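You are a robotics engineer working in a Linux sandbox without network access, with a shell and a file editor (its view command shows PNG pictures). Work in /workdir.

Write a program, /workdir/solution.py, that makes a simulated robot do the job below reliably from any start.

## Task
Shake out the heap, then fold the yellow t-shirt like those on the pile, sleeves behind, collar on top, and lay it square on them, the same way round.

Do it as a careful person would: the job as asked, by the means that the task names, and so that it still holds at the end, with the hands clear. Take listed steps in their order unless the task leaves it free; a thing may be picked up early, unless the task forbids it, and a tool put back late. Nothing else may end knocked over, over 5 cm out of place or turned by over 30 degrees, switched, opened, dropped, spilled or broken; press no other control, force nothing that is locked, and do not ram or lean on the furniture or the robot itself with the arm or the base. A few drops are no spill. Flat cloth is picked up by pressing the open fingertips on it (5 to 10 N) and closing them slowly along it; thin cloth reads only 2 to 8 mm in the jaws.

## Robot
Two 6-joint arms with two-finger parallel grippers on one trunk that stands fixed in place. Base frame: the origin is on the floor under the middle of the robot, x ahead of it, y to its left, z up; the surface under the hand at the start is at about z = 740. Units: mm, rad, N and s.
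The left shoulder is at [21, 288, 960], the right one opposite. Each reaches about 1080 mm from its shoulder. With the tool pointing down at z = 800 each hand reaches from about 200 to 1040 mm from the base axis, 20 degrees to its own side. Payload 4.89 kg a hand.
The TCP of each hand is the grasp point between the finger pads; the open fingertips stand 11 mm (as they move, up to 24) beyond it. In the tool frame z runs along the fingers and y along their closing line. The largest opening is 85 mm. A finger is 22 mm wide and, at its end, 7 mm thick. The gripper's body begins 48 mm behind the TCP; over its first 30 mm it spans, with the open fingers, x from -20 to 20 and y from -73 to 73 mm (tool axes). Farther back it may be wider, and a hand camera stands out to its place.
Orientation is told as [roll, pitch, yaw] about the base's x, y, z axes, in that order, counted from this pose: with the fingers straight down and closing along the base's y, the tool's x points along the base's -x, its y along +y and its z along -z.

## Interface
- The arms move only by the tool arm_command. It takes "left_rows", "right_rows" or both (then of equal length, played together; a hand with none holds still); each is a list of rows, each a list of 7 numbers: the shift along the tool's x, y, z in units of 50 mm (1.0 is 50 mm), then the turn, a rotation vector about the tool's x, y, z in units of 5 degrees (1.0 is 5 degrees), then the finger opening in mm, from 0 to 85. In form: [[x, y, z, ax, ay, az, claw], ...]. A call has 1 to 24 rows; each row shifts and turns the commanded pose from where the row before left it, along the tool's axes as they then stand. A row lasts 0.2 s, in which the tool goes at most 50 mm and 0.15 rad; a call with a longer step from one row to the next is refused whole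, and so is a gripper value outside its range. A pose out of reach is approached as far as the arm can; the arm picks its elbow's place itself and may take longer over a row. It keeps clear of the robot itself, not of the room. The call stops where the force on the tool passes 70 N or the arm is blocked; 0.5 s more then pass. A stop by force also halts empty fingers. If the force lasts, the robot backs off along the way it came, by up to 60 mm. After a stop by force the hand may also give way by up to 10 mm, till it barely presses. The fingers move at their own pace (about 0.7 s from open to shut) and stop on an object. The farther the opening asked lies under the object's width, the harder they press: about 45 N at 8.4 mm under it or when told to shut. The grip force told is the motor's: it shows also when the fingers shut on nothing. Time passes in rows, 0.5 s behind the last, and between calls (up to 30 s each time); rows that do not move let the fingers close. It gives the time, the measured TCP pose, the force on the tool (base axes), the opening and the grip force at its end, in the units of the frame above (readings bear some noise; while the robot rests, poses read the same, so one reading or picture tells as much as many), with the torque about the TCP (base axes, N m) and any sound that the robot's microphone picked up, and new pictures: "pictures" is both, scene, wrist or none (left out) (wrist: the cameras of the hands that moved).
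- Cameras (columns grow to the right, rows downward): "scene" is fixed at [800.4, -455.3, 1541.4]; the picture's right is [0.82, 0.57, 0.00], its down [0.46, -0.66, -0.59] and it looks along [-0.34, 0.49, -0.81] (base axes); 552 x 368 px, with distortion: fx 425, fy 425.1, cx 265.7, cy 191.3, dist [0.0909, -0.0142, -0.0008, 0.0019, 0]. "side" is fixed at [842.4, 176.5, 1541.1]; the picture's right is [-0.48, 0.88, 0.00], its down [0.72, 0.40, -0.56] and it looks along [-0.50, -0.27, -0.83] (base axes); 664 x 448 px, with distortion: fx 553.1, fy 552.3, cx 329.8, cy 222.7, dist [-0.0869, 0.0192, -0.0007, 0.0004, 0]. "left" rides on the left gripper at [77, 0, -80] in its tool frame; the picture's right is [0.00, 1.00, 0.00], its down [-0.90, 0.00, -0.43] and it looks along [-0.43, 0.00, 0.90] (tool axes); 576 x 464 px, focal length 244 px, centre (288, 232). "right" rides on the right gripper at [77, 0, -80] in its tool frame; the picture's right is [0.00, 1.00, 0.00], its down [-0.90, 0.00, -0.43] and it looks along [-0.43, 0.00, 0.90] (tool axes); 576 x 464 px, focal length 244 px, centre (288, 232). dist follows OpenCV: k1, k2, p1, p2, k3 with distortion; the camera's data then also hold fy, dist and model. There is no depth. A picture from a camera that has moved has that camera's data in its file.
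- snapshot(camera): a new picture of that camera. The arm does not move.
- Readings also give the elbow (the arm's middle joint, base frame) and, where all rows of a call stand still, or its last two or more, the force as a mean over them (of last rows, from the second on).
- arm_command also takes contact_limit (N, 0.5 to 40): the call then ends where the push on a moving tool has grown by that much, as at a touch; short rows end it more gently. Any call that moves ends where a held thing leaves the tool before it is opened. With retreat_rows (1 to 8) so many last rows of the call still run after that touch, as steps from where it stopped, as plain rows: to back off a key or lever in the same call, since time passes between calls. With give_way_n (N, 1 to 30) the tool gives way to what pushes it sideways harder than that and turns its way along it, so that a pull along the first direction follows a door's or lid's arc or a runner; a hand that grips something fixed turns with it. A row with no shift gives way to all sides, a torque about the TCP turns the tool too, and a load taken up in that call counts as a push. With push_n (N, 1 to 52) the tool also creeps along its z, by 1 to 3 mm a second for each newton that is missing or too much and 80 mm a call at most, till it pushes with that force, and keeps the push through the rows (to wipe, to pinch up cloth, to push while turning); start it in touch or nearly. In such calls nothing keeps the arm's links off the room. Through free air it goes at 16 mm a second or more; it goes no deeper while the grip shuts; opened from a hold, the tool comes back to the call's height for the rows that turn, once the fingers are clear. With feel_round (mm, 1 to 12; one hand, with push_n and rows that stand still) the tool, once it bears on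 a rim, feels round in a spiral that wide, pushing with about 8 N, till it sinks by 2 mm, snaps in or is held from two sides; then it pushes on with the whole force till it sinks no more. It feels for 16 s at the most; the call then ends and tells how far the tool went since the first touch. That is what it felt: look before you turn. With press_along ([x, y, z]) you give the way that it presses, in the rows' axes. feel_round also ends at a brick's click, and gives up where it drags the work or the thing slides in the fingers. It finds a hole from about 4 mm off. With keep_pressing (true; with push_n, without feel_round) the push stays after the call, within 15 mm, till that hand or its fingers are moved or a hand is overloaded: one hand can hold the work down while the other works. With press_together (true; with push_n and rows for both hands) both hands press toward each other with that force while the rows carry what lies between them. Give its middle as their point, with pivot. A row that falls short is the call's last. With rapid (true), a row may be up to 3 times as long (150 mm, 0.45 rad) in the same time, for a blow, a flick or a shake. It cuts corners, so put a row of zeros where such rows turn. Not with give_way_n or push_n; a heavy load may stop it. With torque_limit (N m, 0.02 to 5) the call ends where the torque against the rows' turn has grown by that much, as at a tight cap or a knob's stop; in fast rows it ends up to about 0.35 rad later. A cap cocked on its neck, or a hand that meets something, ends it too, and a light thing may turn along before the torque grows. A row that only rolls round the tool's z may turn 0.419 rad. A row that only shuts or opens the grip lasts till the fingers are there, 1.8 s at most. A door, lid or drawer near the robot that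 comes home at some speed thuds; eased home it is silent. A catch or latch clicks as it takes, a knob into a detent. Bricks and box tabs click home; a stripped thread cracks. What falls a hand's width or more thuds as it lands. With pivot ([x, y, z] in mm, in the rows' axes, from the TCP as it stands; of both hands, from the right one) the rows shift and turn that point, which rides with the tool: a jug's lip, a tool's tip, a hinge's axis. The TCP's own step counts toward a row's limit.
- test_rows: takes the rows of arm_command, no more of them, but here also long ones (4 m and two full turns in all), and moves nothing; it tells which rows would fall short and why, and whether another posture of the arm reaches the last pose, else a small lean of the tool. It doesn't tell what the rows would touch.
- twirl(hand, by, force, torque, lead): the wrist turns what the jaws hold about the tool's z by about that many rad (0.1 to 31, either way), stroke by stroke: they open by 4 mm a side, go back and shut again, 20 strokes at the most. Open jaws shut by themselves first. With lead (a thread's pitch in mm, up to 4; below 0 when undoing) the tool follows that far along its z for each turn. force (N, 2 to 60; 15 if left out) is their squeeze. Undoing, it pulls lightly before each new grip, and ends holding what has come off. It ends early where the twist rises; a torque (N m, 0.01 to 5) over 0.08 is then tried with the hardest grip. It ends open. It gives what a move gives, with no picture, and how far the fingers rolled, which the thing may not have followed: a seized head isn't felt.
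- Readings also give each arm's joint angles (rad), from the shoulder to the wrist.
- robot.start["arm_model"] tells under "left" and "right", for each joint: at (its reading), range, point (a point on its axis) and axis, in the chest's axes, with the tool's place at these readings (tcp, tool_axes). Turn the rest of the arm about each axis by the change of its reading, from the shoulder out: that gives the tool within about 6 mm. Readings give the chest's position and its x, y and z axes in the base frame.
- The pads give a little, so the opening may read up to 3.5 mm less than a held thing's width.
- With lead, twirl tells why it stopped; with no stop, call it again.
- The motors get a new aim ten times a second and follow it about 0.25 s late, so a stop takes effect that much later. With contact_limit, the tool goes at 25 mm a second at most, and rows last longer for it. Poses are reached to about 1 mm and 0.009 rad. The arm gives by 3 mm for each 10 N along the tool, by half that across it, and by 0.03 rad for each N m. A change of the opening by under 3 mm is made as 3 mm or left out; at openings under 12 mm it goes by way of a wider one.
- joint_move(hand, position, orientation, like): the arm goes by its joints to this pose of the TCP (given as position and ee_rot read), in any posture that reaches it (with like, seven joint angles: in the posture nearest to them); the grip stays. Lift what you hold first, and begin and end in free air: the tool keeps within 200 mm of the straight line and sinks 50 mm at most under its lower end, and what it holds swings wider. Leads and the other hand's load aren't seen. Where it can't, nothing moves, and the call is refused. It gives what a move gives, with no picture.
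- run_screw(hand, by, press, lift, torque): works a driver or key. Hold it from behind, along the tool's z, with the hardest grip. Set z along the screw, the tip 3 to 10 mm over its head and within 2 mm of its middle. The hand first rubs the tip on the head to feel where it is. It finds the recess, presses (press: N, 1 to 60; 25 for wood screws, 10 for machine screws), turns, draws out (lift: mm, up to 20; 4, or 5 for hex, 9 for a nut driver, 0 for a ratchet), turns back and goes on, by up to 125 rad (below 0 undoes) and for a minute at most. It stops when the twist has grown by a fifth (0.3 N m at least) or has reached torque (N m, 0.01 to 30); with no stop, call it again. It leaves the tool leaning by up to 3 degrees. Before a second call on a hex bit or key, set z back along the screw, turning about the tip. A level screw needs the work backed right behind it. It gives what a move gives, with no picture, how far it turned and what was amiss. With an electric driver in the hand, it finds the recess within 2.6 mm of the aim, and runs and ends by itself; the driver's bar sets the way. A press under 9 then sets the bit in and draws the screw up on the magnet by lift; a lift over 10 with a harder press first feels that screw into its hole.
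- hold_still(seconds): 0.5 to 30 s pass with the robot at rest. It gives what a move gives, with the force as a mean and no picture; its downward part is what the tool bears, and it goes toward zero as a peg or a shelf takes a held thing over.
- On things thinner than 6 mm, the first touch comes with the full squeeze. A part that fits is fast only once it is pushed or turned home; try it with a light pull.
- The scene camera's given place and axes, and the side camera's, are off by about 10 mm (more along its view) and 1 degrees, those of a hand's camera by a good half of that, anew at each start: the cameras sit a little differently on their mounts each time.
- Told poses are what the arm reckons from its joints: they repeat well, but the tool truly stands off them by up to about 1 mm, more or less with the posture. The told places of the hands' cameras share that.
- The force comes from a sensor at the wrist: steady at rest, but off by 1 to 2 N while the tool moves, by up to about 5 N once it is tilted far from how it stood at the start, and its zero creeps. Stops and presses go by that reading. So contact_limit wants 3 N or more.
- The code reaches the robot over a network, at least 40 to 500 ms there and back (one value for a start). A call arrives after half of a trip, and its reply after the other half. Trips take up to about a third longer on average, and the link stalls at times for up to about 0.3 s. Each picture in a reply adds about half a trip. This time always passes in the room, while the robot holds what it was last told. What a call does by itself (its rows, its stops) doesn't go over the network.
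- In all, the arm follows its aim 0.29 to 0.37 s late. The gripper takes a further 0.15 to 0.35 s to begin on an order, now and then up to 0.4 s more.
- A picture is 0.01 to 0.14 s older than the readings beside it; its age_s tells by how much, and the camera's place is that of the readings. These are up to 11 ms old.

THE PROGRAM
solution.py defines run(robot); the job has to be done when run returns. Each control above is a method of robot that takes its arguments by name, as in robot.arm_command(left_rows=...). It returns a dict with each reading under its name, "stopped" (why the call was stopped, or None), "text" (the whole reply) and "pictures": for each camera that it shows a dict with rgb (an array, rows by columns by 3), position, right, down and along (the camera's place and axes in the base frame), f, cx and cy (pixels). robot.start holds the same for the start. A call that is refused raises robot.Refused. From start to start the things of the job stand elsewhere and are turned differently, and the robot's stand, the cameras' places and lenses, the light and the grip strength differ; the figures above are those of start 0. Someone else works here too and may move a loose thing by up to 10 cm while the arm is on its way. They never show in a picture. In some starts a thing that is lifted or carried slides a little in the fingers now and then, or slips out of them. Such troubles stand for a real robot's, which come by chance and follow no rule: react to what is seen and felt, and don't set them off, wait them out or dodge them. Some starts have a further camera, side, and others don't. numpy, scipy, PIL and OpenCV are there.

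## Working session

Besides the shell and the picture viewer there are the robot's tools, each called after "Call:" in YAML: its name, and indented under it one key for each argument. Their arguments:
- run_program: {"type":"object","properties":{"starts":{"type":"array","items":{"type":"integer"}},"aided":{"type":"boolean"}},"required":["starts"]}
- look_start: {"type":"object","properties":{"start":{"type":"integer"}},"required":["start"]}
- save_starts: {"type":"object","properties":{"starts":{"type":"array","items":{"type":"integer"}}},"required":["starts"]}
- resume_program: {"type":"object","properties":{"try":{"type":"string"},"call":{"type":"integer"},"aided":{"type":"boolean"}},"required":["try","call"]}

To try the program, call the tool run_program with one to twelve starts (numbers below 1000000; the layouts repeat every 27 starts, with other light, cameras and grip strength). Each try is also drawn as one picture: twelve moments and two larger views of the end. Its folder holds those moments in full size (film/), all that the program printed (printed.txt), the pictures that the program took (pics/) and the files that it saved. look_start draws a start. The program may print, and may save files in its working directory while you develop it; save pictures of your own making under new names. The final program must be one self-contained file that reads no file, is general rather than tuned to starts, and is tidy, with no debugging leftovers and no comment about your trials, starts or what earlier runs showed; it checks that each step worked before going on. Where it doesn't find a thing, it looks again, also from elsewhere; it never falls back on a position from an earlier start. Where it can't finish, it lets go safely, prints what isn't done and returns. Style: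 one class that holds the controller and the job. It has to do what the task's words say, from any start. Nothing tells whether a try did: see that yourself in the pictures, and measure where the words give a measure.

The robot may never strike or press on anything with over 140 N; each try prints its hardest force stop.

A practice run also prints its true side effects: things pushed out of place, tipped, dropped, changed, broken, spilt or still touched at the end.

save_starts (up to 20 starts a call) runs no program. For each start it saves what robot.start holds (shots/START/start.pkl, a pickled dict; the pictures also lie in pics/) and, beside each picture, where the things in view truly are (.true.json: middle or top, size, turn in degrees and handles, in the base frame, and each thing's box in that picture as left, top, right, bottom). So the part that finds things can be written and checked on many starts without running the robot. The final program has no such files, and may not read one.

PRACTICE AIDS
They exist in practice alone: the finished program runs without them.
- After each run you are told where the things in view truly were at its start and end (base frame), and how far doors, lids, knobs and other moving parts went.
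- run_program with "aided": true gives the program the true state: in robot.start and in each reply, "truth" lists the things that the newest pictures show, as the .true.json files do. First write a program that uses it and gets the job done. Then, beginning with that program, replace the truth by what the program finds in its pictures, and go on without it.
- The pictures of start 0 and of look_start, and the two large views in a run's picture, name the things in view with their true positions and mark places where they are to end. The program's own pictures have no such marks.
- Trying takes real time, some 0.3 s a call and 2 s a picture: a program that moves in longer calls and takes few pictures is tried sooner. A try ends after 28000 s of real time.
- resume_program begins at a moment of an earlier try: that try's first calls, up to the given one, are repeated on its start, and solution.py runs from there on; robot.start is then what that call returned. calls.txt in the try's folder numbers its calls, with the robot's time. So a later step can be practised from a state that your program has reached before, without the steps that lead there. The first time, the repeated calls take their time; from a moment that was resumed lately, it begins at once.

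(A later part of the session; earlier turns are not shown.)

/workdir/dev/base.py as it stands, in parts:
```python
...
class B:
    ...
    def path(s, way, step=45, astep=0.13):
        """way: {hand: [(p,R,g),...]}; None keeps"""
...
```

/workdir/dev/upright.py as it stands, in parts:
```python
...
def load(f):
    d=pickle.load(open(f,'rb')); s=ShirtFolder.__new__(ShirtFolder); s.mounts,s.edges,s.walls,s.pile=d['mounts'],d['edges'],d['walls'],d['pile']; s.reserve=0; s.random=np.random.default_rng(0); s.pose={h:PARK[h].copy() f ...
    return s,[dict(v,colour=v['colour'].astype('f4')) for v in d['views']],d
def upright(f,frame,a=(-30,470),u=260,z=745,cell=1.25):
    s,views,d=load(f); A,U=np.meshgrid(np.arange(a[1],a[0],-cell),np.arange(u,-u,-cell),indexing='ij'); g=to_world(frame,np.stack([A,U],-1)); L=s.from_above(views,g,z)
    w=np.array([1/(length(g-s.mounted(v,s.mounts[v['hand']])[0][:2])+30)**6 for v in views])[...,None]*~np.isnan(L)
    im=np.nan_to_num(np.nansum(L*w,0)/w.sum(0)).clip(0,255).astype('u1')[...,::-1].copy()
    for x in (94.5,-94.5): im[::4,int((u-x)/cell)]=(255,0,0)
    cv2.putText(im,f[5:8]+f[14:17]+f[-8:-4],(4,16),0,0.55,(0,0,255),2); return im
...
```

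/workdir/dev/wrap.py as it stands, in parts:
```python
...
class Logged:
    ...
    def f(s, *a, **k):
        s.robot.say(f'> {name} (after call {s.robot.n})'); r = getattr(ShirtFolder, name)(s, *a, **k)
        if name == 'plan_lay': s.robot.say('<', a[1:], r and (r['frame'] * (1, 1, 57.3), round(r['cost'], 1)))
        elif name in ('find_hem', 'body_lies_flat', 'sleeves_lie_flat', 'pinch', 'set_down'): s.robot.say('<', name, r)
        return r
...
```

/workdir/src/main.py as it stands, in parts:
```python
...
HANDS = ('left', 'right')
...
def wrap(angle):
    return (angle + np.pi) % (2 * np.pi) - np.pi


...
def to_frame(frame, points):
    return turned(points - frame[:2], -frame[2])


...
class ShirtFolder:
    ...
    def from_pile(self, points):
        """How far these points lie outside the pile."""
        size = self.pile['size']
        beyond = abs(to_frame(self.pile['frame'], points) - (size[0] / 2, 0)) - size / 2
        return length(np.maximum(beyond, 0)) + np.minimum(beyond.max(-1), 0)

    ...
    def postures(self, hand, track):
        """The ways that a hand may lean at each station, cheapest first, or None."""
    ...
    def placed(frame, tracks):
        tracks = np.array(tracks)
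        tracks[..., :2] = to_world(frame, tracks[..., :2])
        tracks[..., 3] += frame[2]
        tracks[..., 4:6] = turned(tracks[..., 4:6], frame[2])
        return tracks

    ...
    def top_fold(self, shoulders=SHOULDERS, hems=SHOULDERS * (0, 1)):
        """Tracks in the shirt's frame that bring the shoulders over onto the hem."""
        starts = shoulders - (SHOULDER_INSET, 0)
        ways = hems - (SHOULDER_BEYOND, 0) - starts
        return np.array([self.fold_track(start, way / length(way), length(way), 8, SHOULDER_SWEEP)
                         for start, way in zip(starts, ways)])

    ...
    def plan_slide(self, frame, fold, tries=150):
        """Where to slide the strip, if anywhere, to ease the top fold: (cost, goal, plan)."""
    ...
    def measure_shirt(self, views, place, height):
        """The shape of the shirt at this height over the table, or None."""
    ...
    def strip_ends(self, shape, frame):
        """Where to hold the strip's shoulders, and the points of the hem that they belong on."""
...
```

```bash
cd /workdir; for d in runs/042_*; do echo "== $d $(( ${d##*start} % 27 ))"; grep -E "^SUM|^< \(|END|Trace" $d/log.txt | cut -c1-220; done; cat dev/ends.py; python3 dev/ends.py 042
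```

```text
== runs/042_start486 0
< ([False, True], False, False) (array([ 510., -350.,   80.]), np.float64(0.8))
< ([np.True_], False, False) (array([510.,  25., 270.]), np.float64(4.3))
< ([np.False_], True, True) (array([ 385., -175.,    0.]), np.float64(4.5))
SUM packet [218.7 186. ] [[212, 97], [6, 94], [-2, -90], [217, -92]] 776.0 True
SUM stacking 7.7  ('right', -1, 1.5, -1) lean 0.6 far 382 push 0 spin -192
SUM seen True (array([ -1.2, 230.4, -94.7,  90.4]), array([225.3, 183.8]), np.True_)
SUM end box [[-7, -83], [207, -103], [225, 87], [22, 95]] neck [226. -19.] top 817.0 open 0.3 blue moved 0.0
END real 2358
== runs/042_start487 1
< ([False, True], False, False) (array([ 560., -275.,   90.]), np.float64(0.7))
< ([np.True_], False, False) (array([ 560., -300.,   80.]), np.float64(2.4))
< ([np.False_], True, True) (array([385., -75., 350.]), np.float64(3.3))
SUM packet [217.3 179.1] [[219, 78], [-1, 90], [2, -87], [222, -81]] 782.0 True
SUM stacking 4.0  ('right', -1, 1.2, -1) lean 0.7 far 499 push 1 spin -171
SUM seen True (array([  9.1, 234.9, -83.1,  96.3]), array([222.3, 185. ]), np.True_)
SUM end box [[18, -88], [241, -70], [245, 84], [17, 98]] neck [244.  27.] top 818.0 open 0.3 blue moved 0.0
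END real 2627
== runs/042_start488 2
< ([False, True], False, False) (array([785., 400., 170.]), np.float64(12.7))
< ([np.True_], False, False) (array([435., 400., 350.]), np.float64(13.5))
< ([np.False_], True, True) (array([785., 300., 160.]), np.float64(22.9))
SUM packet [215.7 187.5] [[209, -82], [213, 65], [8, 109], [3, -98]] 777.0 True
SUM stacking 9.7  ('left', -1, -0.6, 1) lean 0.8 far 518 push 27 spin 106
SUM seen True (array([  5.2, 222.5, -92.2, 103.9]), array([223. , 188.3]), np.True_)
SUM end box [[8, 88], [5, -102], [213, -85], [221, 79]] neck [227.  -0.] top 824.0 open 0.3 blue moved 2.0
END real 2457
== runs/042_start490 4
< ([False, True], False, False) (array([860., -25., 220.]), np.float64(11.9))
< ([np.False_], True, True) (array([ 785., -300.,  110.]), np.float64(23.2))
SUM packet [203.4 183.9] [[192, -97], [206, 66], [-2, 100], [6, -94]] 792.0 True
SUM stacking 8.2  ('right', -1, 0.6, -1) lean 0.8 far 599 push 49 spin 101
SUM seen True (array([   9.3,  221.7, -104. ,   94.9]), array([221.6, 187.9]), np.True_)
SUM end box [[20, -96], [193, -109], [226, 92], [20, 99]] neck [235.   4.] top 823.0 open 0.3 blue moved 0.0
END real 2521
== runs/042_start491 5
< ([False, True], False, False) (array([785.,   0., 210.]), np.float64(11.2))
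< ([np.False_], True, True) (array([ 460., -150.,   20.]), np.float64(7.1))
SUM packet [223.1 186.6] [[213, 89], [12, 93], [12, -98], [221, -88]] 787.0 True
SUM stacking 4.5  ('right', 1, 0.6, -1) lean 0.8 far 658 push 31 spin -137
SUM seen False (array([ 18.8, 234.3, -94.2, 101.2]), array([222.5, 187.5]), np.False_)
SUM end box [[22, 87], [64, -102], [266, -44], [215, 116]] neck [237.  36.] top 827.0 open 0.28 blue moved 1.0
END real 2382
== runs/042_start494 8
< ([False, True], False, False) (array([ 710., -175.,  120.]), np.float64(3.3))
< ([np.True_], False, False) (array([ 710., -175.,  110.]), np.float64(7.5))
< ([np.False_], True, True) (array([710., 125., 230.]), np.float64(5.6))
SUM packet [225.  188.6] [[0, 96], [-1, -90], [224, -93], [231, 92]] 773.0 True
SUM stacking 1.1  ('right', -1, 0.3, -1) lean 0.8 far 153 push 0 spin 28
SUM seen True (array([  2.8, 224.8, -91.9, 102.4]), array([223.9, 187.7]), np.True_)
SUM end box [[1, 94], [4, -91], [220, -93], [225, 99]] neck [229.  -0.] top 817.0 open 0.32 blue moved 0.0
END real 2603
== runs/042_start495 9
< ([False, True], False, False) (array([510., 500., 270.]), np.float64(7.2))
< ([np.False_], True, True) (array([735., 300., 160.]), np.float64(18.4))
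SUM packet [211.7 200.6] [[209, -93], [208, 91], [-1, 97], [-1, -102]] 778.0 True
SUM stacking 8.5  ('left', 1, 1.2, -1) lean 0.8 far 685 push 83 spin -241
SUM seen False (array([  9.7, 255.1, -94.3, 133.7]), array([224.3, 187.4]), np.True_)
SUM end box [[2, 79], [66, -107], [262, -23], [182, 141]] neck [219.  70.] top 817.0 open 0.29 blue moved 0.0
END real 2228
== runs/042_start499 13
< ([False, True], False, False) (array([560., 425., 270.]), np.float64(2.2))
< ([np.True_], False, False) (array([835., 200., 190.]), np.float64(12.5))
< ([np.False_], True, True) (array([385., 225.,   0.]), np.float64(9.0))
SUM packet [206.4 185.4] [[201, -76], [208, 96], [7, 92], [2, -92]] 790.0 True
SUM stacking 5.9  ('left', 1, 1.2, -1) lean 0.4 far 505 push 0 spin -173
SUM seen False (array([ 12.9, 234.4, -90.7, 120.1]), array([224.1, 186.6]), np.True_)
SUM end box [[11, 88], [48, -87], [242, -30], [194, 132]] neck [230.  46.] top 823.0 open 0.29 blue moved 1.0
END real 2595
== runs/042_start504 18
< ([False, True], False, False) (array([510., 500., 270.]), np.float64(7.2))
< ([np.False_], True, True) (array([735., 400., 170.]), np.float64(26.5))
SUM packet [216.3 203.2] [[220, -71], [220, 76], [2, 107], [5, -101]] 777.0 True
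SUM stacking 8.5  ('left', -1, -0.6, 1) lean 0.8 far 394 push 21 spin 100
SUM seen True (array([  10.,  230., -102.,  100.]), array([224., 200.]), np.True_)
SUM end box [[23, 99], [16, -97], [224, -90], [228, 92]] neck [232.   5.] top 823.0 open 0.31 blue moved 0.0
END real 2329
== runs/042_start505 19
< ([False, True], False, False) (array([ 835., -100.,  220.]), np.float64(12.6))
< ([np.False_], True, True) (array([ 585., -350.,   50.]), np.float64(23.3))
SUM packet [222.4 188. ] [[222, -83], [212, 78], [6, 108], [4, -101]] 780.0 True
SUM stacking 7.1  ('right', -1, -0.3, 1) lean 0.8 far 435 push 27 spin 188
SUM seen True (array([  -4.5,  228.1, -101.1,  101.1]), array([225.3, 187.8]), np.True_)
SUM end box [[22, 94], [10, -91], [220, -99], [237, 71]] neck [233. -27.] top 820.0 open 0.3 blue moved 8.0
END real 2241
== runs/042_start507 21
< ([False, True], False, False) (array([560., 500., 270.]), np.float64(7.7))
< ([np.False_], True, True) (array([760., 350., 170.]), np.float64(23.5))
END real 1701
== runs/042_start510 24
< ([False, True], False, False) (array([ 610., -325.,   90.]), np.float64(1.2))
< ([np.True_], False, False) None
< ([np.True_], True, True) (array([ 385., -175.,    0.]), np.float64(4.5))
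SUM packet [216.9 202.5] [[207, -91], [198, 88], [2, 92], [0, -94]] 786.0 True
SUM stacking 3.2  ('right', -1, 0.9, -1) lean 0.7 far 468 push 0 spin -189
SUM seen True (array([ 10.4, 232.1, -91.3, 103.5]), array([221.8, 185.1]), np.True_)
SUM end box [[16, -88], [215, -82], [217, 97], [12, 95]] neck [239.  -1.] top 828.0 open 0.31 blue moved 0.0
END real 2114
"ends.py run [starts]: packet before and after the transfer, upright, with the pile's outline"
import sys,os; sys.path.insert(0,'/workdir/dev')
from upright import *
def one(f,frame,z,tag,cell=0.8):
    s,views,d=load(f); A,U=np.meshgrid(np.arange(290,-50,-cell),np.arange(160,-160,-cell),indexing='ij'); g=to_world(frame,np.stack([A,U],-1)); L=s.from_above(views,g,z)
    w=np.array([1/(length(g-s.mounted(v,s.mounts[v['hand']])[0][:2])+30)**6 for v in views])[...,None]*~np.isnan(L)
    im=np.nan_to_num(np.nansum(L*w,0)/w.sum(0)); im=(im*min(1.6,200/np.percentile(im,80))).clip(0,255).astype('u1')[...,::-1].copy()
    P=lambda a,u:(int((160-u)/cell),int((290-a)/cell))
    cv2.rectangle(im,P(-3,94.5),P(226,-94.5),(255,0,0),1); cv2.putText(im,tag,(4,16),0,0.55,(0,0,255),2); return im
if __name__=='__main__':
    run=sys.argv[1]; ims=[]
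    for d in [f'runs/{run}_start{n}' for n in sys.argv[2:]] or sorted(glob.glob(f'runs/{run}_*')):
        log=open(d+'/log.txt').read().split('\n')
        if not any(l.startswith('SUM seen') for l in log): continue
        fs=sorted(glob.glob(d+'/v*.pkl')); pile=load(fs[-1])[2]['pile']
        k=max(i for i,l in enumerate(log) if l.startswith('SUM packet')); fit=[l for l in log[:k] if l.startswith('   fit')][-1]; f=np.array(fit[fit.index('[')+1:fit.index(']')].split(),float)/(1,1,57.3)
        pk=[x for x in fs if length(pickle.load(open(x,'rb'))['place']-to_world(f,(111,0)))<100][-1]
        ims.append(np.vstack([one(pk,f,760,d[5:]),one(fs[-1],pile['frame'],802,'')]))
    while len(ims)%5 and len(ims)>5: ims.append(0*ims[0])
    cv2.imwrite('tmp/v.jpg',np.vstack([np.hstack(ims[i:i+5]) for i in range(0,len(ims),5)]))
```

View /workdir/tmp/v.jpg

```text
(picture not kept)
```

```bash
cd /workdir; cat dev/mont.py; ls runs/042_start491 | tr '\n' ' '; python3 - <<'E'
import cv2,glob,numpy as np
rows=[]
for n in (491,495,499,490,504):
    d=f'runs/042_start{n}'
    ims=[cv2.resize(cv2.imread(f),(400,322)) for f in sorted(glob.glob(d+'/w*.jpg'))[:3]]
    ss=[cv2.resize(cv2.imread(f),(322,322)) for f in sorted(glob.glob(d+'/s*.jpg'))[:3]]
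    rows.append(np.hstack([x for p in zip(ims,ss) for x in p]))
cv2.imwrite('tmp/v.jpg',np.vstack(rows))
E
```

```text
import sys, cv2, numpy as np, os
def mont(files, out, cols=3, w=560):
    ims=[]
    for f in files:
        im=cv2.imread(f) if isinstance(f,str) else f
        top=isinstance(f,str) and f.endswith('.jpg')
        h=w if im.shape[0]==im.shape[1] else int(w*im.shape[0]/im.shape[1]); 
        if ims: h=ims[0].shape[0]
        s=min(w/im.shape[1],h/im.shape[0])
        im=cv2.resize(im,None,fx=s,fy=s,interpolation=cv2.INTER_AREA if s<1 else cv2.INTER_CUBIC)
        c=np.zeros((h,w,3),'u1'); c[:im.shape[0],:im.shape[1]]=im[:h,:w]
        if isinstance(f,str): cv2.putText(c,os.path.basename(f)[:-4],(4,h-6),0,0.45,(0,0,255),1)
        ims.append(c)
    cols=min(cols,len(ims))
    while len(ims)%cols: ims.append(ims[0]*0)
    cv2.imwrite(out,np.vstack([np.hstack(ims[i:i+cols]) for i in range(0,len(ims),cols)]),[cv2.IMWRITE_JPEG_QUALITY,90])
if __name__=='__main__':
    mont(sys.argv[3:],os.environ.get('O','/workdir/tmp/v.jpg'),int(sys.argv[1]),int(sys.argv[2]))
calls.txt film film.png log.txt pics printed.txt s13.jpg s15.jpg s17.jpg solution.py v01.jpg v01.pkl v02.jpg v02.pkl v03.jpg v03.pkl v04.jpg v04.pkl v05.jpg v05.pkl v06.jpg v06.pkl v07.jpg v07.pkl v08.jpg v08.pkl v09.jpg v09.pkl v10.jpg v10.pkl v11.jpg v11.pkl v18.jpg v18.pkl w12.jpg w14.jpg w16.jpg 
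```

View /workdir/tmp/v.jpg

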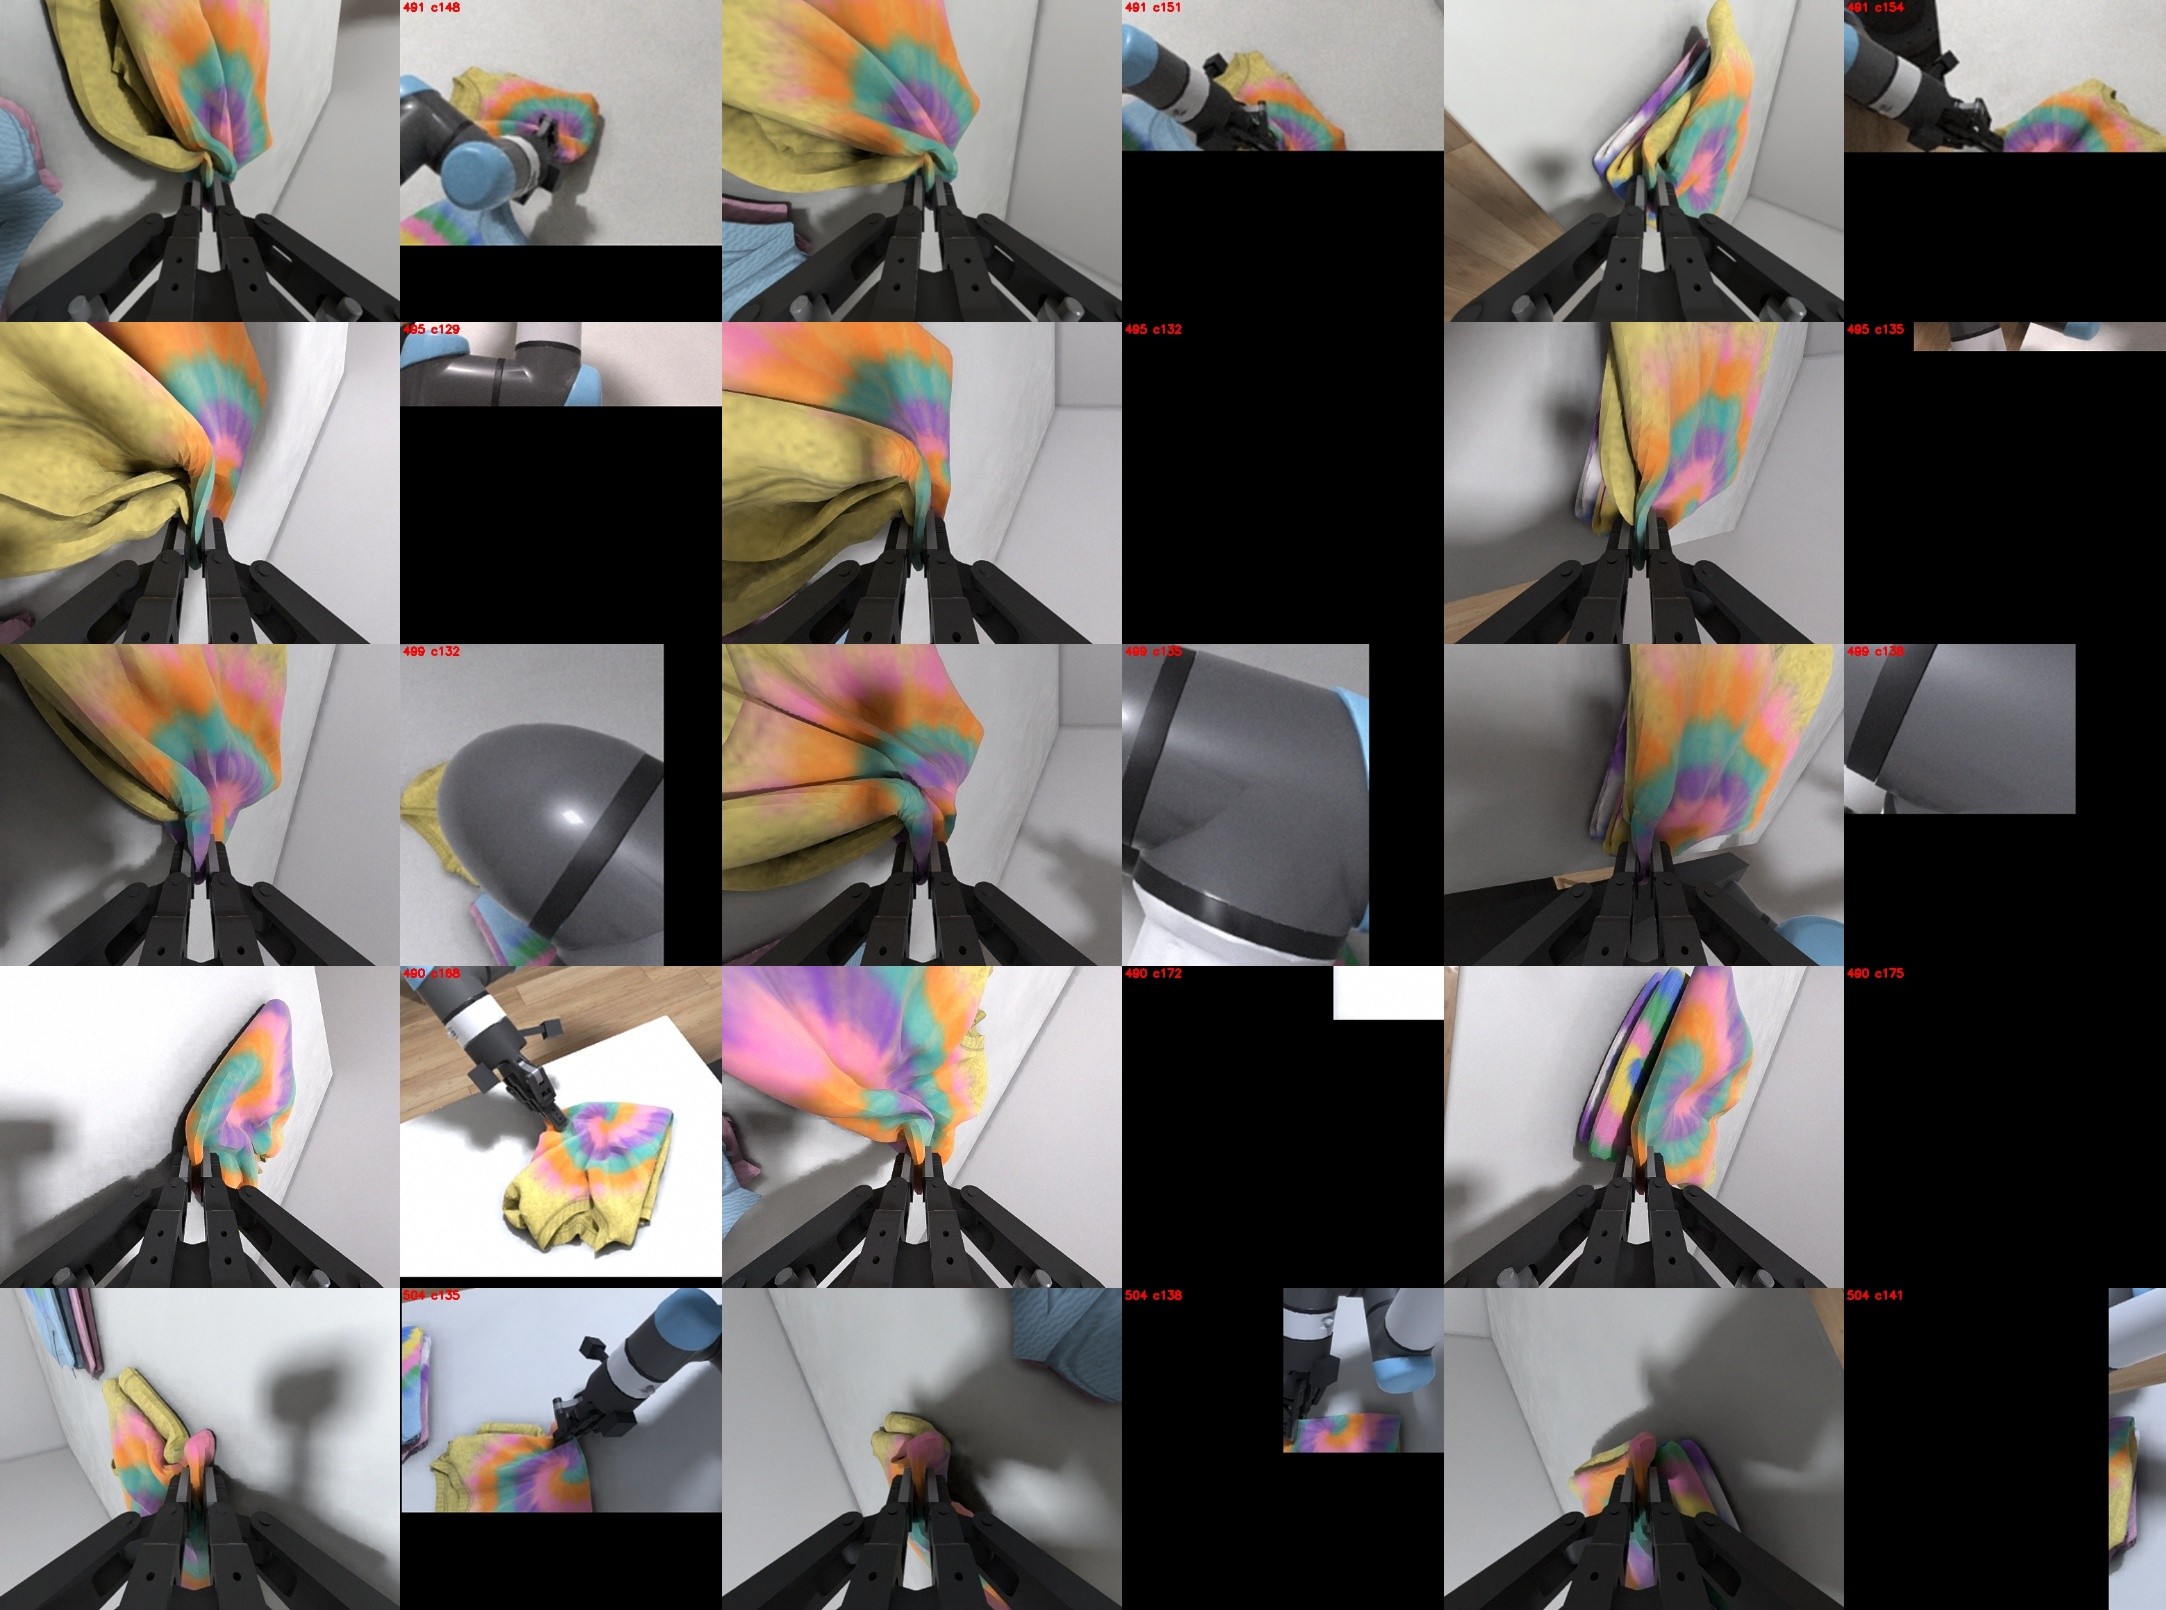

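```bash
cd /workdir; cat > dev/angles.py <<'E'
import sys,glob,re,numpy as np
for run in sys.argv[1:]:
  for d in sorted(glob.glob(f'runs/{run}_*')):
    L=open(d+'/log.txt').read().split('\n'); g=lambda k:([l for l in L if l.startswith(k)] or [None])[-1]
    e,st,pk=g('SUM end box'),g('SUM stacking'),g('SUM packet')
    if not e: continue
    def ang(B):
        v=np.roll(B,-1,0)-B; a=np.arctan2(v[:,1],v[:,0]); return np.degrees(np.angle(np.exp(4j*a).sum())/4)
    B=np.array(eval(re.search(r'\[\[.*?\]\]',e).group()),float); P=np.array(eval(re.search(r'\[\[.*?\]\]',pk).group()),float)
    neck=e[e.index('neck')+5:e.index('top')]
    print(d[5:],f'L{int(d.split("start")[1])%27:2d} ang {ang(B):5.1f} before {ang(P):5.1f} mid {B.mean(0).round()} neck {neck} top {e.split("top")[1][:6]}',st[13:])
E
python3 dev/angles.py 040 041 042
```

```text
041_start432 L 0 ang   9.4 before   2.2 mid [104.  26.] neck [233.  35.]  top  814.0 7.4  ('right', -1, 1.5, -1) lean 0.4 far 360 push 0 spin -194
041_start437 L 5 ang  10.5 before   0.2 mid [112.  20.] neck [221.  21.]  top  826.0 3.6  ('right', -1, -0.3, -1) lean 0.8 far 296 push 0 spin -137
041_start441 L 9 ang  11.1 before  -0.9 mid [127.   6.] neck [236.  35.]  top  816.0 9.2  ('left', 1, 1.2, -1) lean 0.8 far 839 push 99 spin -240
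041_start444 L12 ang   2.4 before   1.9 mid [112.  14.] neck [242.   5.]  top  823.0 2.7  ('right', -1, 1.2, -1) lean 0.8 far 267 push 0 spin -166
041_start445 L13 ang   8.2 before   1.3 mid [107.   9.] neck [232.  18.]  top  827.0 9.0  ('left', -1, -0.9, 1) lean 0.3 far 197 push 0 spin 82
041_start452 L20 ang   7.5 before  -1.6 mid [104.  13.] neck [223.  22.]  top  815.0 4.4  ('right', -1, 0.6, -1) lean 0.7 far 560 push 18 spin 114
041_start459 L 0 ang   4.5 before   1.0 mid [107.  15.] neck [234.  19.]  top  818.0 6.6  ('right', -1, 1.5, -1) lean 0.6 far 342 push 0 spin -195
041_start464 L 5 ang   5.4 before  -0.8 mid [100.   7.] neck [216.  11.]  top  817.0 3.6  ('right', -1, -0.3, -1) lean 0.8 far 301 push 0 spin -137
042_start486 L 0 ang  -5.6 before  -0.2 mid [112.  -1.] neck [226. -19.]  top  817.0 7.7  ('right', -1, 1.5, -1) lean 0.6 far 382 push 0 spin -192
042_start487 L 1 ang  -0.0 before   0.1 mid [130.   6.] neck [244.  27.]  top  818.0 4.0  ('right', -1, 1.2, -1) lean 0.7 far 499 push 1 spin -171
042_start488 L 2 ang  -0.4 before  -2.5 mid [112.  -5.] neck [227.  -0.]  top  824.0 9.7  ('left', -1, -0.6, 1) lean 0.8 far 518 push 27 spin 106
042_start490 L 4 ang  -3.9 before  -3.2 mid [115.  -4.] neck [235.   4.]  top  823.0 8.2  ('right', -1, 0.6, -1) lean 0.8 far 599 push 49 spin 101
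042_start491 L 5 ang  13.7 before   1.0 mid [142.  14.] neck [237.  36.]  top  827.0 4.5  ('right', 1, 0.6, -1) lean 0.8 far 658 push 31 spin -137
042_start494 L 8 ang   0.0 before  -1.1 mid [112.   2.] neck [229.  -0.]  top  817.0 1.1  ('right', -1, 0.3, -1) lean 0.8 far 153 push 0 spin 28
042_start495 L 9 ang  21.8 before   0.3 mid [128.  22.] neck [219.  70.]  top  817.0 8.5  ('left', 1, 1.2, -1) lean 0.8 far 685 push 83 spin -241
042_start499 L13 ang  14.6 before   0.5 mid [124.  26.] neck [230.  46.]  top  823.0 5.9  ('left', 1, 1.2, -1) lean 0.4 far 505 push 0 spin -173
042_start504 L18 ang  -0.8 before   0.2 mid [123.   1.] neck [232.   5.]  top  823.0 8.5  ('left', -1, -0.6, 1) lean 0.8 far 394 push 21 spin 100
042_start505 L19 ang  -4.4 before  -0.1 mid [122.  -6.] neck [233. -27.]  top  820.0 7.1  ('right', -1, -0.3, 1) lean 0.8 far 435 push 27 spin 188
042_start510 L24 ang   0.7 before   0.5 mid [115.   6.] neck [239.  -1.]  top  828.0 3.2  ('right', -1, 0.9, -1) lean 0.7 far 468 push 0 spin -189
```

```bash
cd /workdir; cat dev/rows.sh; grep -vE "^#" runs/042_start507/log.txt | cut -c1-200 | tail -42; python3 dev/mont.py 6 330 runs/042_start507/v*.jpg runs/042_start490/v*.jpg
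```

```text
#!/bin/bash
# rows.sh run first last width starts... : one row of pictures per start, and the SUM lines
cd /workdir; python3 - "$@" <<'P'
import sys,glob,cv2,numpy as np; sys.path.insert(0,'dev'); from mont import mont
run,a,b,w=sys.argv[1],int(sys.argv[2]),int(sys.argv[3]),int(sys.argv[4]); rows=[]
for d in [f'runs/{run}_start{n}' for n in sys.argv[5:]] or sorted(glob.glob(f'runs/{run}_*')):
    f=sorted(glob.glob(d+'/v[0-9]*.jpg'))[a:b or None]
    if f: mont(f,'tmp/r.jpg',min(len(f),2000//w),w); rows.append(cv2.imread('tmp/r.jpg'))
W=max(r.shape[1] for r in rows); cv2.imwrite('tmp/v.jpg',np.vstack([np.pad(r,((0,3),(0,W-r.shape[1]),(0,0))) for r in rows]))
P
> pinch (after call 46)
< pinch True
> set_down (after call 52)
< set_down True
   T [[787, 502, 745], [757, 189, 749], [451, 212, 743], [470, 556, 741], [351, 392, 742]] box [[757, 189], [787, 502], [441, 581], [385, 206]] 773.0 0.94
> find_hem (after call 62)
   fit 4 [656.6 530.6 253.1] 17.5 90.7
   fit 4 [372.  457.7 -22.3] 11.0 48.1
   fit 4 [618.6 193.5  92.3] 18.0 98.9
   fit 4 [777.8 343.7 174.8] 3.3 10.8
< find_hem [777.8 343.7   3.1]
> body_lies_flat (after call 62)
   fit 4 [778.1 348.  174.8] 3.3 9.0
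< body_lies_flat True
   fit 4 [778.1 348.  174.8] 3.3 9.0
> fold_sides (after call 62)
> fold (after call 62)
> pinch (after call 62)
< pinch True
> set_down (after call 65)
< set_down True
   T [[790, 492, 750], [759, 315, 749], [456, 346, 760], [476, 549, 741], [353, 383, 742]] box [[770, 251], [790, 492], [445, 572], [353, 287]] 775.0 0.75
   fit 3 [780.  338.  173.7] 1.0 3.8
> fold (after call 75)
> pinch (after call 75)
< pinch True
> set_down (after call 80)
< set_down True
   T [[771, 367, 750], [774, 332, 750], [470, 350, 760], [498, 543, 741], [367, 384, 742]] box [[788, 277], [787, 440], [452, 557], [369, 285]] 775.0 0.65
   fit 3 [792.5 365.7 178.8] 1.8 7.1
> fold (after call 90)
> pinch (after call 90)
< pinch True
> set_down (after call 93)
< set_down True
   T [[765, 368, 751], [773, 331, 751], [455, 318, 758], [503, 387, 759], [369, 394, 742]] box [[788, 276], [787, 440], [385, 471], [367, 296]] 782.0 0.55
   fit 3 [792.3 365.2 178.5] 2.0 7.2
   fit 4 [791.6 359.2 176.1] 4.2 18.1
> fold_top (after call 103)
> fold (after call 103)
> let_go (after call 103)
END real 1701
```

View /workdir/tmp/v.jpg

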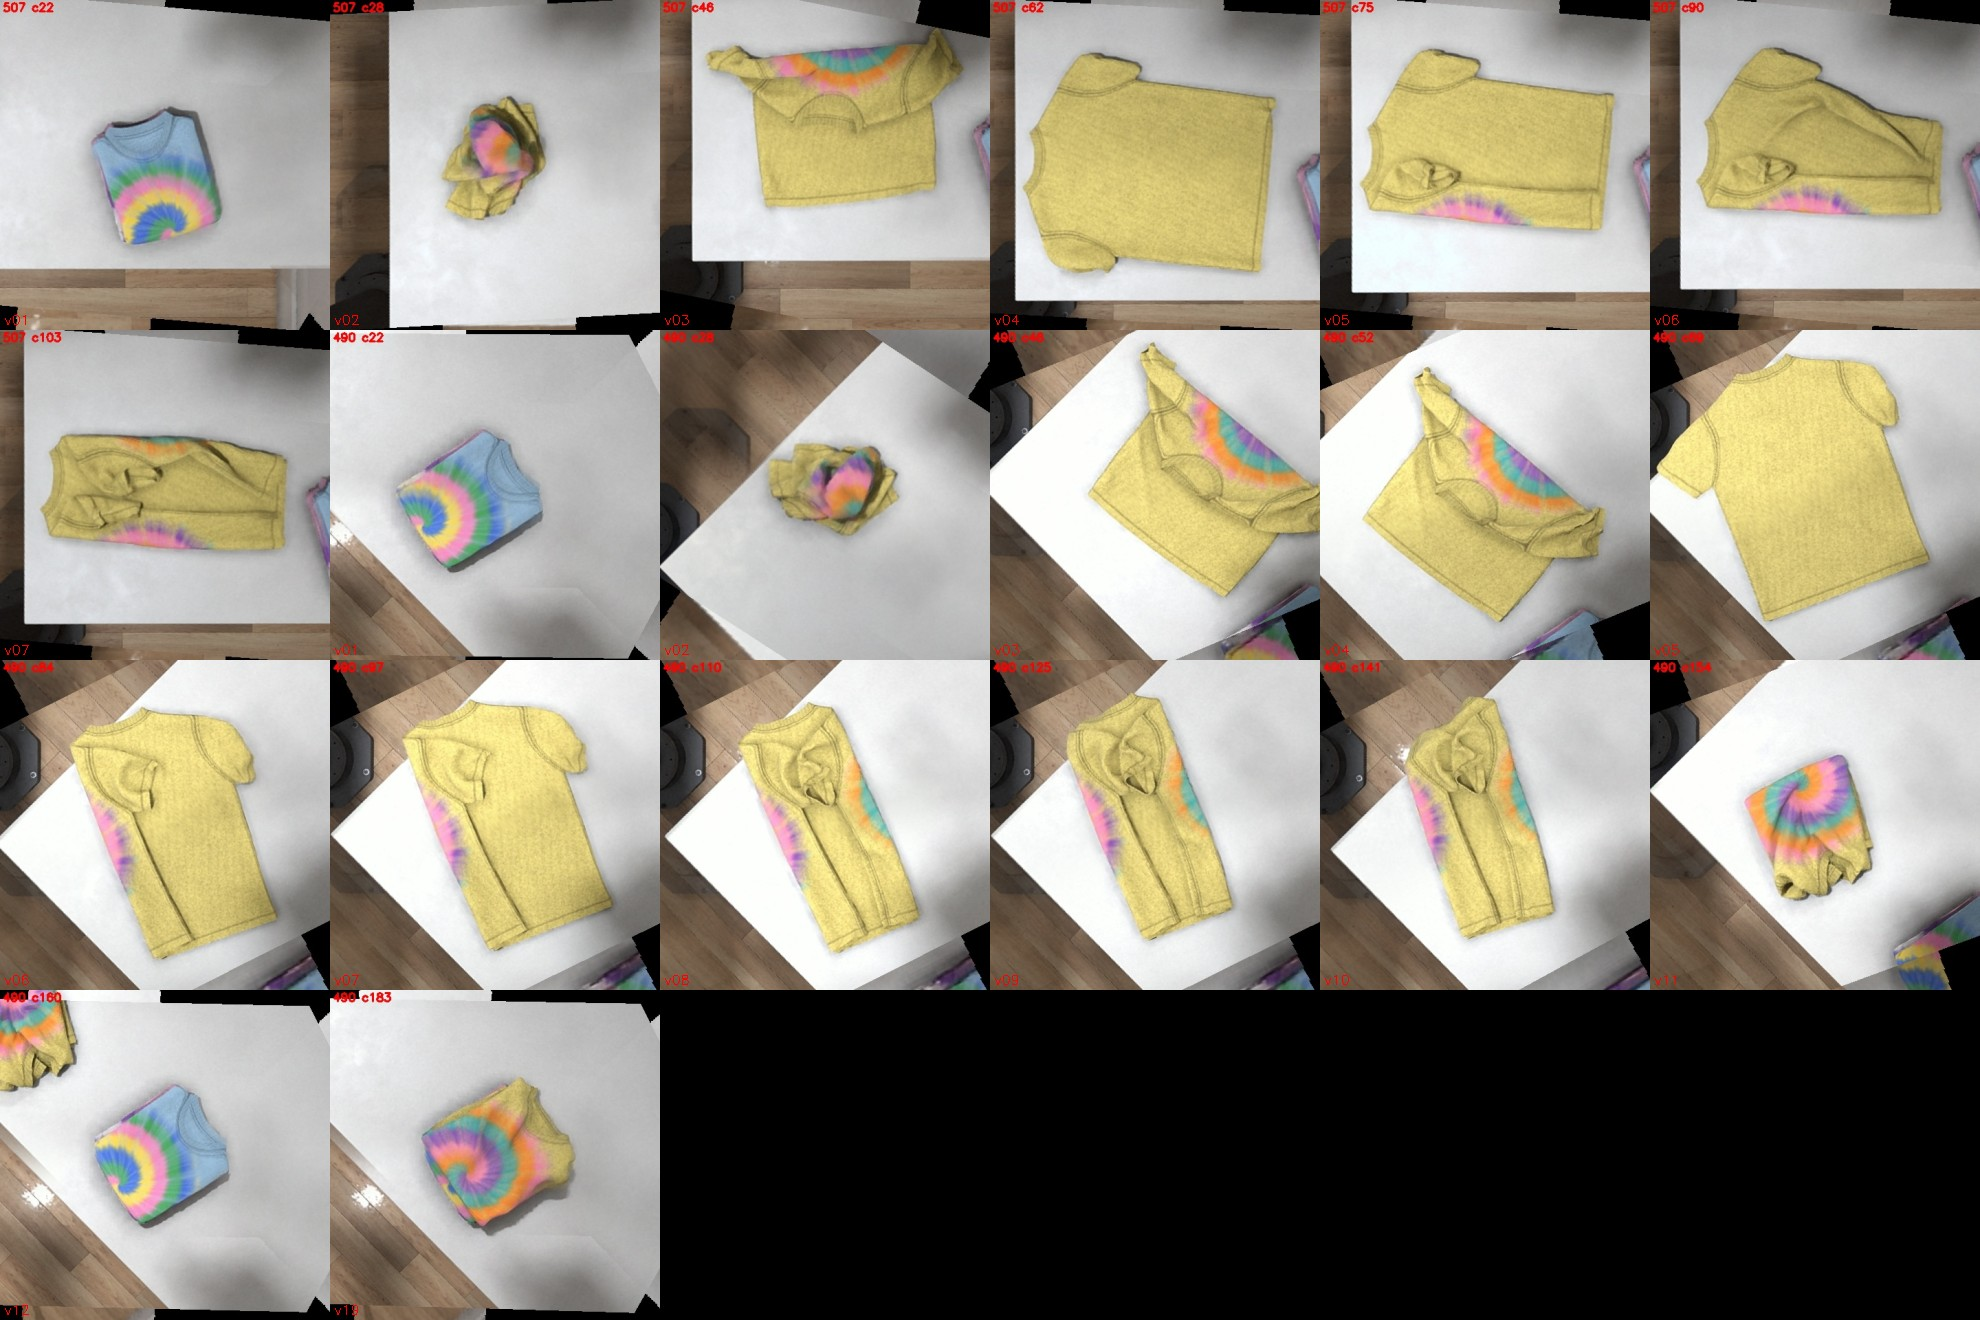

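```bash
cd /workdir; cat > tmp/d5.py <<'E'
import sys; sys.path.insert(0,'/workdir/dev')
from upright import *
np.set_printoptions(precision=1,suppress=True,linewidth=200)
s,views,D=load('runs/042_start507/v07.pkl')
sh=s.measure_shirt(views,D['place'],4); fr=np.array([791.6,359.2,np.radians(176.1)])
fold=s.top_fold(*s.strip_ends(sh,fr)); T=s.placed(fr,fold); print(T[:,:,:3],s.from_pile(T[...,:2]))
for h in HANDS:
    for t in T:
        for turn in (0,np.pi):
            print(h,turn,[s.postures(h,(t+np.eye(8)[3]*turn)[[0,k]]) is not None for k in range(len(t))])
print(s.plan_slide(fr,fold)[:2])
E
python3 tmp/d5.py; grep -E "^#1(0[0-9]|1[0-9]|2[0-9]|3[0-9]|4[0-9])|^> fold|^<" runs/042_start490/log.txt | cut -c1-150 | tail -52
```

```text
[[[369.9 314.9 880. ]
  [369.9 314.9 745. ]
  [435.5 310.2 894. ]
  [588.7 299.  936.3]
  [741.8 287.9 860.1]
  [807.5 283.1 759. ]
  [841.4 280.6 754. ]
  [841.4 280.6 888. ]]

 [[388.3 458.4 880. ]
  [388.3 458.4 745. ]
  [451.8 453.8 889.2]
  [599.9 443.  930.2]
  [748.  432.2 856.6]
  [811.5 427.6 759. ]
  [845.4 425.1 754. ]
  [845.4 425.1 888. ]]] [[454.  454.  390.1 244.4 100.4  38.6   6.8   6.8]
 [437.1 437.1 373.8 227.   86.2  44.9  33.1  33.1]]
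left 0 [True, True, True, True, True, True, False, True]
left 3.141592653589793 [True, True, True, True, True, True, False, True]
left 0 [True, True, True, True, True, True, True, True]
left 3.141592653589793 [True, True, True, True, True, True, True, True]
right 0 [True, True, True, True, True, True, False, True]
right 3.141592653589793 [True, True, True, True, True, True, False, True]
right 0 [True, True, True, True, False, False, False, False]
right 3.141592653589793 [True, True, True, True, False, False, False, False]
(inf, array([791.6, 359.2,   3.1]))
> fold (after call 84)
< pinch True
< set_down True
> fold (after call 97)
#100 t=216 real=34 n=4 l [828, 57, 768] g=2.9 F=8 r [896, -238, 766] g=1.9 F=7 push_n 
< pinch True
#101 t=218 real=56 n=8 l [667, -3, 781] g=2.9 F=1 r [792, -276, 776] g=1.9 F=1 
#102 t=220 real=26 n=1 l [667, -3, 781] g=21.6 F=1 r [792, -276, 775] g=22.1 F=1 
#103 t=221 real=28 n=4 l [633, -16, 779] g=21.6 F=0 r [758, -288, 773] g=22.1 F=1 
#104 t=223 real=24 n=4 l [633, -16, 912] g=21.6 F=1 r [759, -288, 906] g=22.1 F=1 
< set_down True
#105 t=226 real=8 n=12 l [430, 560, 1084] g=85.2 F=0 r [658, -50, 1132] g=85.2 F=1 rapid 
#108 t=231 real=3 n=12 l [430, 561, 1084] g=85.2 F=0 r [711, -156, 1134] g=85.2 F=1 rapid 
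> fold_top (after call 110)
> fold (after call 110)
#111 t=238 real=6 n=10 l [535, 44, 906] g=35.5 F=0 r [685, 102, 906] g=36.0 F=0 rapid 
#112 t=239 real=8 n=5 l [534, 44, 771] g=35.5 F=0 r [686, 102, 771] g=36.0 F=1 
#113 t=242 real=31 n=4 l [536, 45, 763] g=0.0 F=1 r [686, 102, 768] g=1.6 F=7 push_n 
#114 t=243 real=22 n=4 l [534, 44, 773] g=36.0 F=1 
#115 t=245 real=30 n=4 l [535, 45, 765] g=0.0 F=1 push_n 
#116 t=247 real=21 n=4 l [534, 44, 773] g=36.0 F=1 
#117 t=249 real=26 n=4 l [536, 45, 764] g=0.0 F=1 push_n 
#118 t=251 real=29 n=1 l [536, 45, 765] g=36.4 F=4 r [686, 102, 769] g=36.4 F=1 
#119 t=253 real=20 n=4 l [534, 45, 908] g=36.0 F=1 r [685, 103, 905] g=36.8 F=2 
< pinch False
#120 t=256 real=8 n=10 l [429, 560, 1085] g=85.2 F=1 r [664, -51, 1132] g=85.2 F=1 rapid 
#123 t=260 real=4 n=12 l [430, 560, 1084] g=85.2 F=0 r [717, -158, 1134] g=85.2 F=1 rapid 
> fold (after call 125)
#126 t=265 real=5 n=10 l [542, 52, 904] g=36.4 F=1 r [681, 121, 906] g=35.5 F=1 rapid 
#127 t=267 real=9 n=5 l [543, 52, 769] g=36.4 F=0 r [681, 121, 771] g=35.5 F=1 
#128 t=269 real=30 n=4 l [543, 52, 763] g=0.0 F=1 r [681, 120, 769] g=1.9 F=8 push_n 
#129 t=271 real=20 n=4 l [543, 52, 773] g=36.0 F=1 
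#130 t=274 real=38 n=4 l [546, 53, 756] g=0.0 F=5 push_n 
#131 t=276 real=18 n=4 l [543, 51, 772] g=36.0 F=1 
#132 t=278 real=32 n=4 l [544, 52, 765] g=0.0 F=1 push_n 
#133 t=280 real=31 n=1 l [545, 51, 766] g=36.4 F=5 r [681, 120, 770] g=35.5 F=1 
#134 t=282 real=16 n=4 l [544, 51, 908] g=36.0 F=1 r [682, 121, 904] g=35.5 F=0 
< pinch False
#135 t=284 real=10 n=6 l [543, 50, 907] g=36.0 F=1 r [645, -25, 1133] g=85.2 F=1 rapid 
#136 t=287 real=5 n=10 l [431, 559, 1086] g=85.2 F=1 r [645, -26, 1134] g=85.2 F=1 rapid 
#139 t=292 real=5 n=12 l [430, 561, 1084] g=85.2 F=0 r [701, -132, 1134] g=85.2 F=1 rapid 
> fold (after call 141)
#142 t=296 real=4 n=10 l [561, 72, 906] g=36.4 F=1 r [686, 144, 904] g=36.0 F=1 rapid 
#143 t=299 real=10 n=5 l [569, 74, 770] g=36.8 F=1 r [691, 146, 770] g=36.0 F=1 
#144 t=302 real=32 n=4 l [571, 74, 765] g=1.9 F=7 r [691, 146, 767] g=1.9 F=7 push_n 
< pinch True
#145 t=307 real=78 n=19 l [651, -294, 782] g=1.9 F=2 r [789, -271, 781] g=1.9 F=1 
#146 t=308 real=16 n=1 l [651, -294, 782] g=22.1 F=2 r [789, -271, 781] g=22.1 F=1 
#147 t=310 real=15 n=3 l [659, -323, 784] g=22.1 F=2 r [795, -295, 780] g=22.1 F=1 
#148 t=311 real=16 n=4 l [659, -323, 918] g=22.1 F=2 r [799, -298, 917] g=22.1 F=1 
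< set_down True
#149 t=317 real=6 n=17 l [431, 562, 1082] g=85.2 F=1 r [676, -131, 1132] g=84.8 F=1 rapid 
```

```bash
cd /workdir; cat > dev/strips.py <<'E'
"strips.py run [starts]: the flat shirt and the strip, upright"
import sys,os; sys.path.insert(0,'/workdir/dev')
from upright import *
run=sys.argv[1]; ims=[]
def fitof(l): return np.array(l[l.index('[')+1:l.index(']')].split(),float)/(1,1,57.3)
for d in [f'runs/{run}_start{n}' for n in sys.argv[2:]] or sorted(glob.glob(f'runs/{run}_*')):
    log=open(d+'/log.txt').read().split('\n'); fs=sorted(glob.glob(d+'/v*.pkl')); col=[]
    for key,u in (('> fold_sides',230),('> fold_top',230)):
        k=[i for i,l in enumerate(log) if l.startswith(key)]
        if not k: continue
        k=k[0]; f=fitof([l for l in log[:k] if l.startswith('   fit')][-1]); n=sum(l.startswith('   T') for l in log[:k])
        first=[i for i,x in enumerate(fs) if pickle.load(open(x,'rb'))['truth']][0]
        col.append(upright(fs[first+n-1],f,u=u,cell=1.45))
        if key=='> fold_sides':
            pl=[l for l in log[:k] if l.startswith('< (') and 'array' in l][-1]; p=np.array(pl[pl.index('array([')+7:pl.index('])',pl.index('array(['))].split(','),float)/(1,1,57.3)
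            print(d,'landed',to_frame(p,f[:2]).round(),np.degrees(wrap(f[2]-p[2])).round(1),'folds',sum(l.startswith('> fold ') for l in log))
    if len(col)==2: ims.append(np.vstack(col))
while len(ims)%6 and len(ims)>6: ims.append(0*ims[0])
cv2.imwrite('tmp/v.jpg',np.vstack([np.hstack(ims[i:i+6]) for i in range(0,len(ims),6)]))
E
python3 dev/strips.py 042
```

```text
runs/042_start486 landed [7. 6.] -1.0 folds 3
runs/042_start487 landed [-16.  12.] -3.7 folds 3
runs/042_start488 landed [ 1. -1.] -0.9 folds 4
runs/042_start490 landed [5. 4.] 0.8 folds 6
runs/042_start491 landed [7. 2.] -0.3 folds 5
runs/042_start494 landed [4. 4.] 0.0 folds 3
runs/042_start495 landed [4. 3.] -0.5 folds 4
runs/042_start499 landed [6. 4.] 2.6 folds 3
runs/042_start504 landed [-1.  5.] -1.9 folds 4
runs/042_start505 landed [6. 1.] 0.9 folds 4
runs/042_start507 landed [-18.  -1.] 4.8 folds 4
runs/042_start510 landed [-6.  2.] -2.3 folds 3
```

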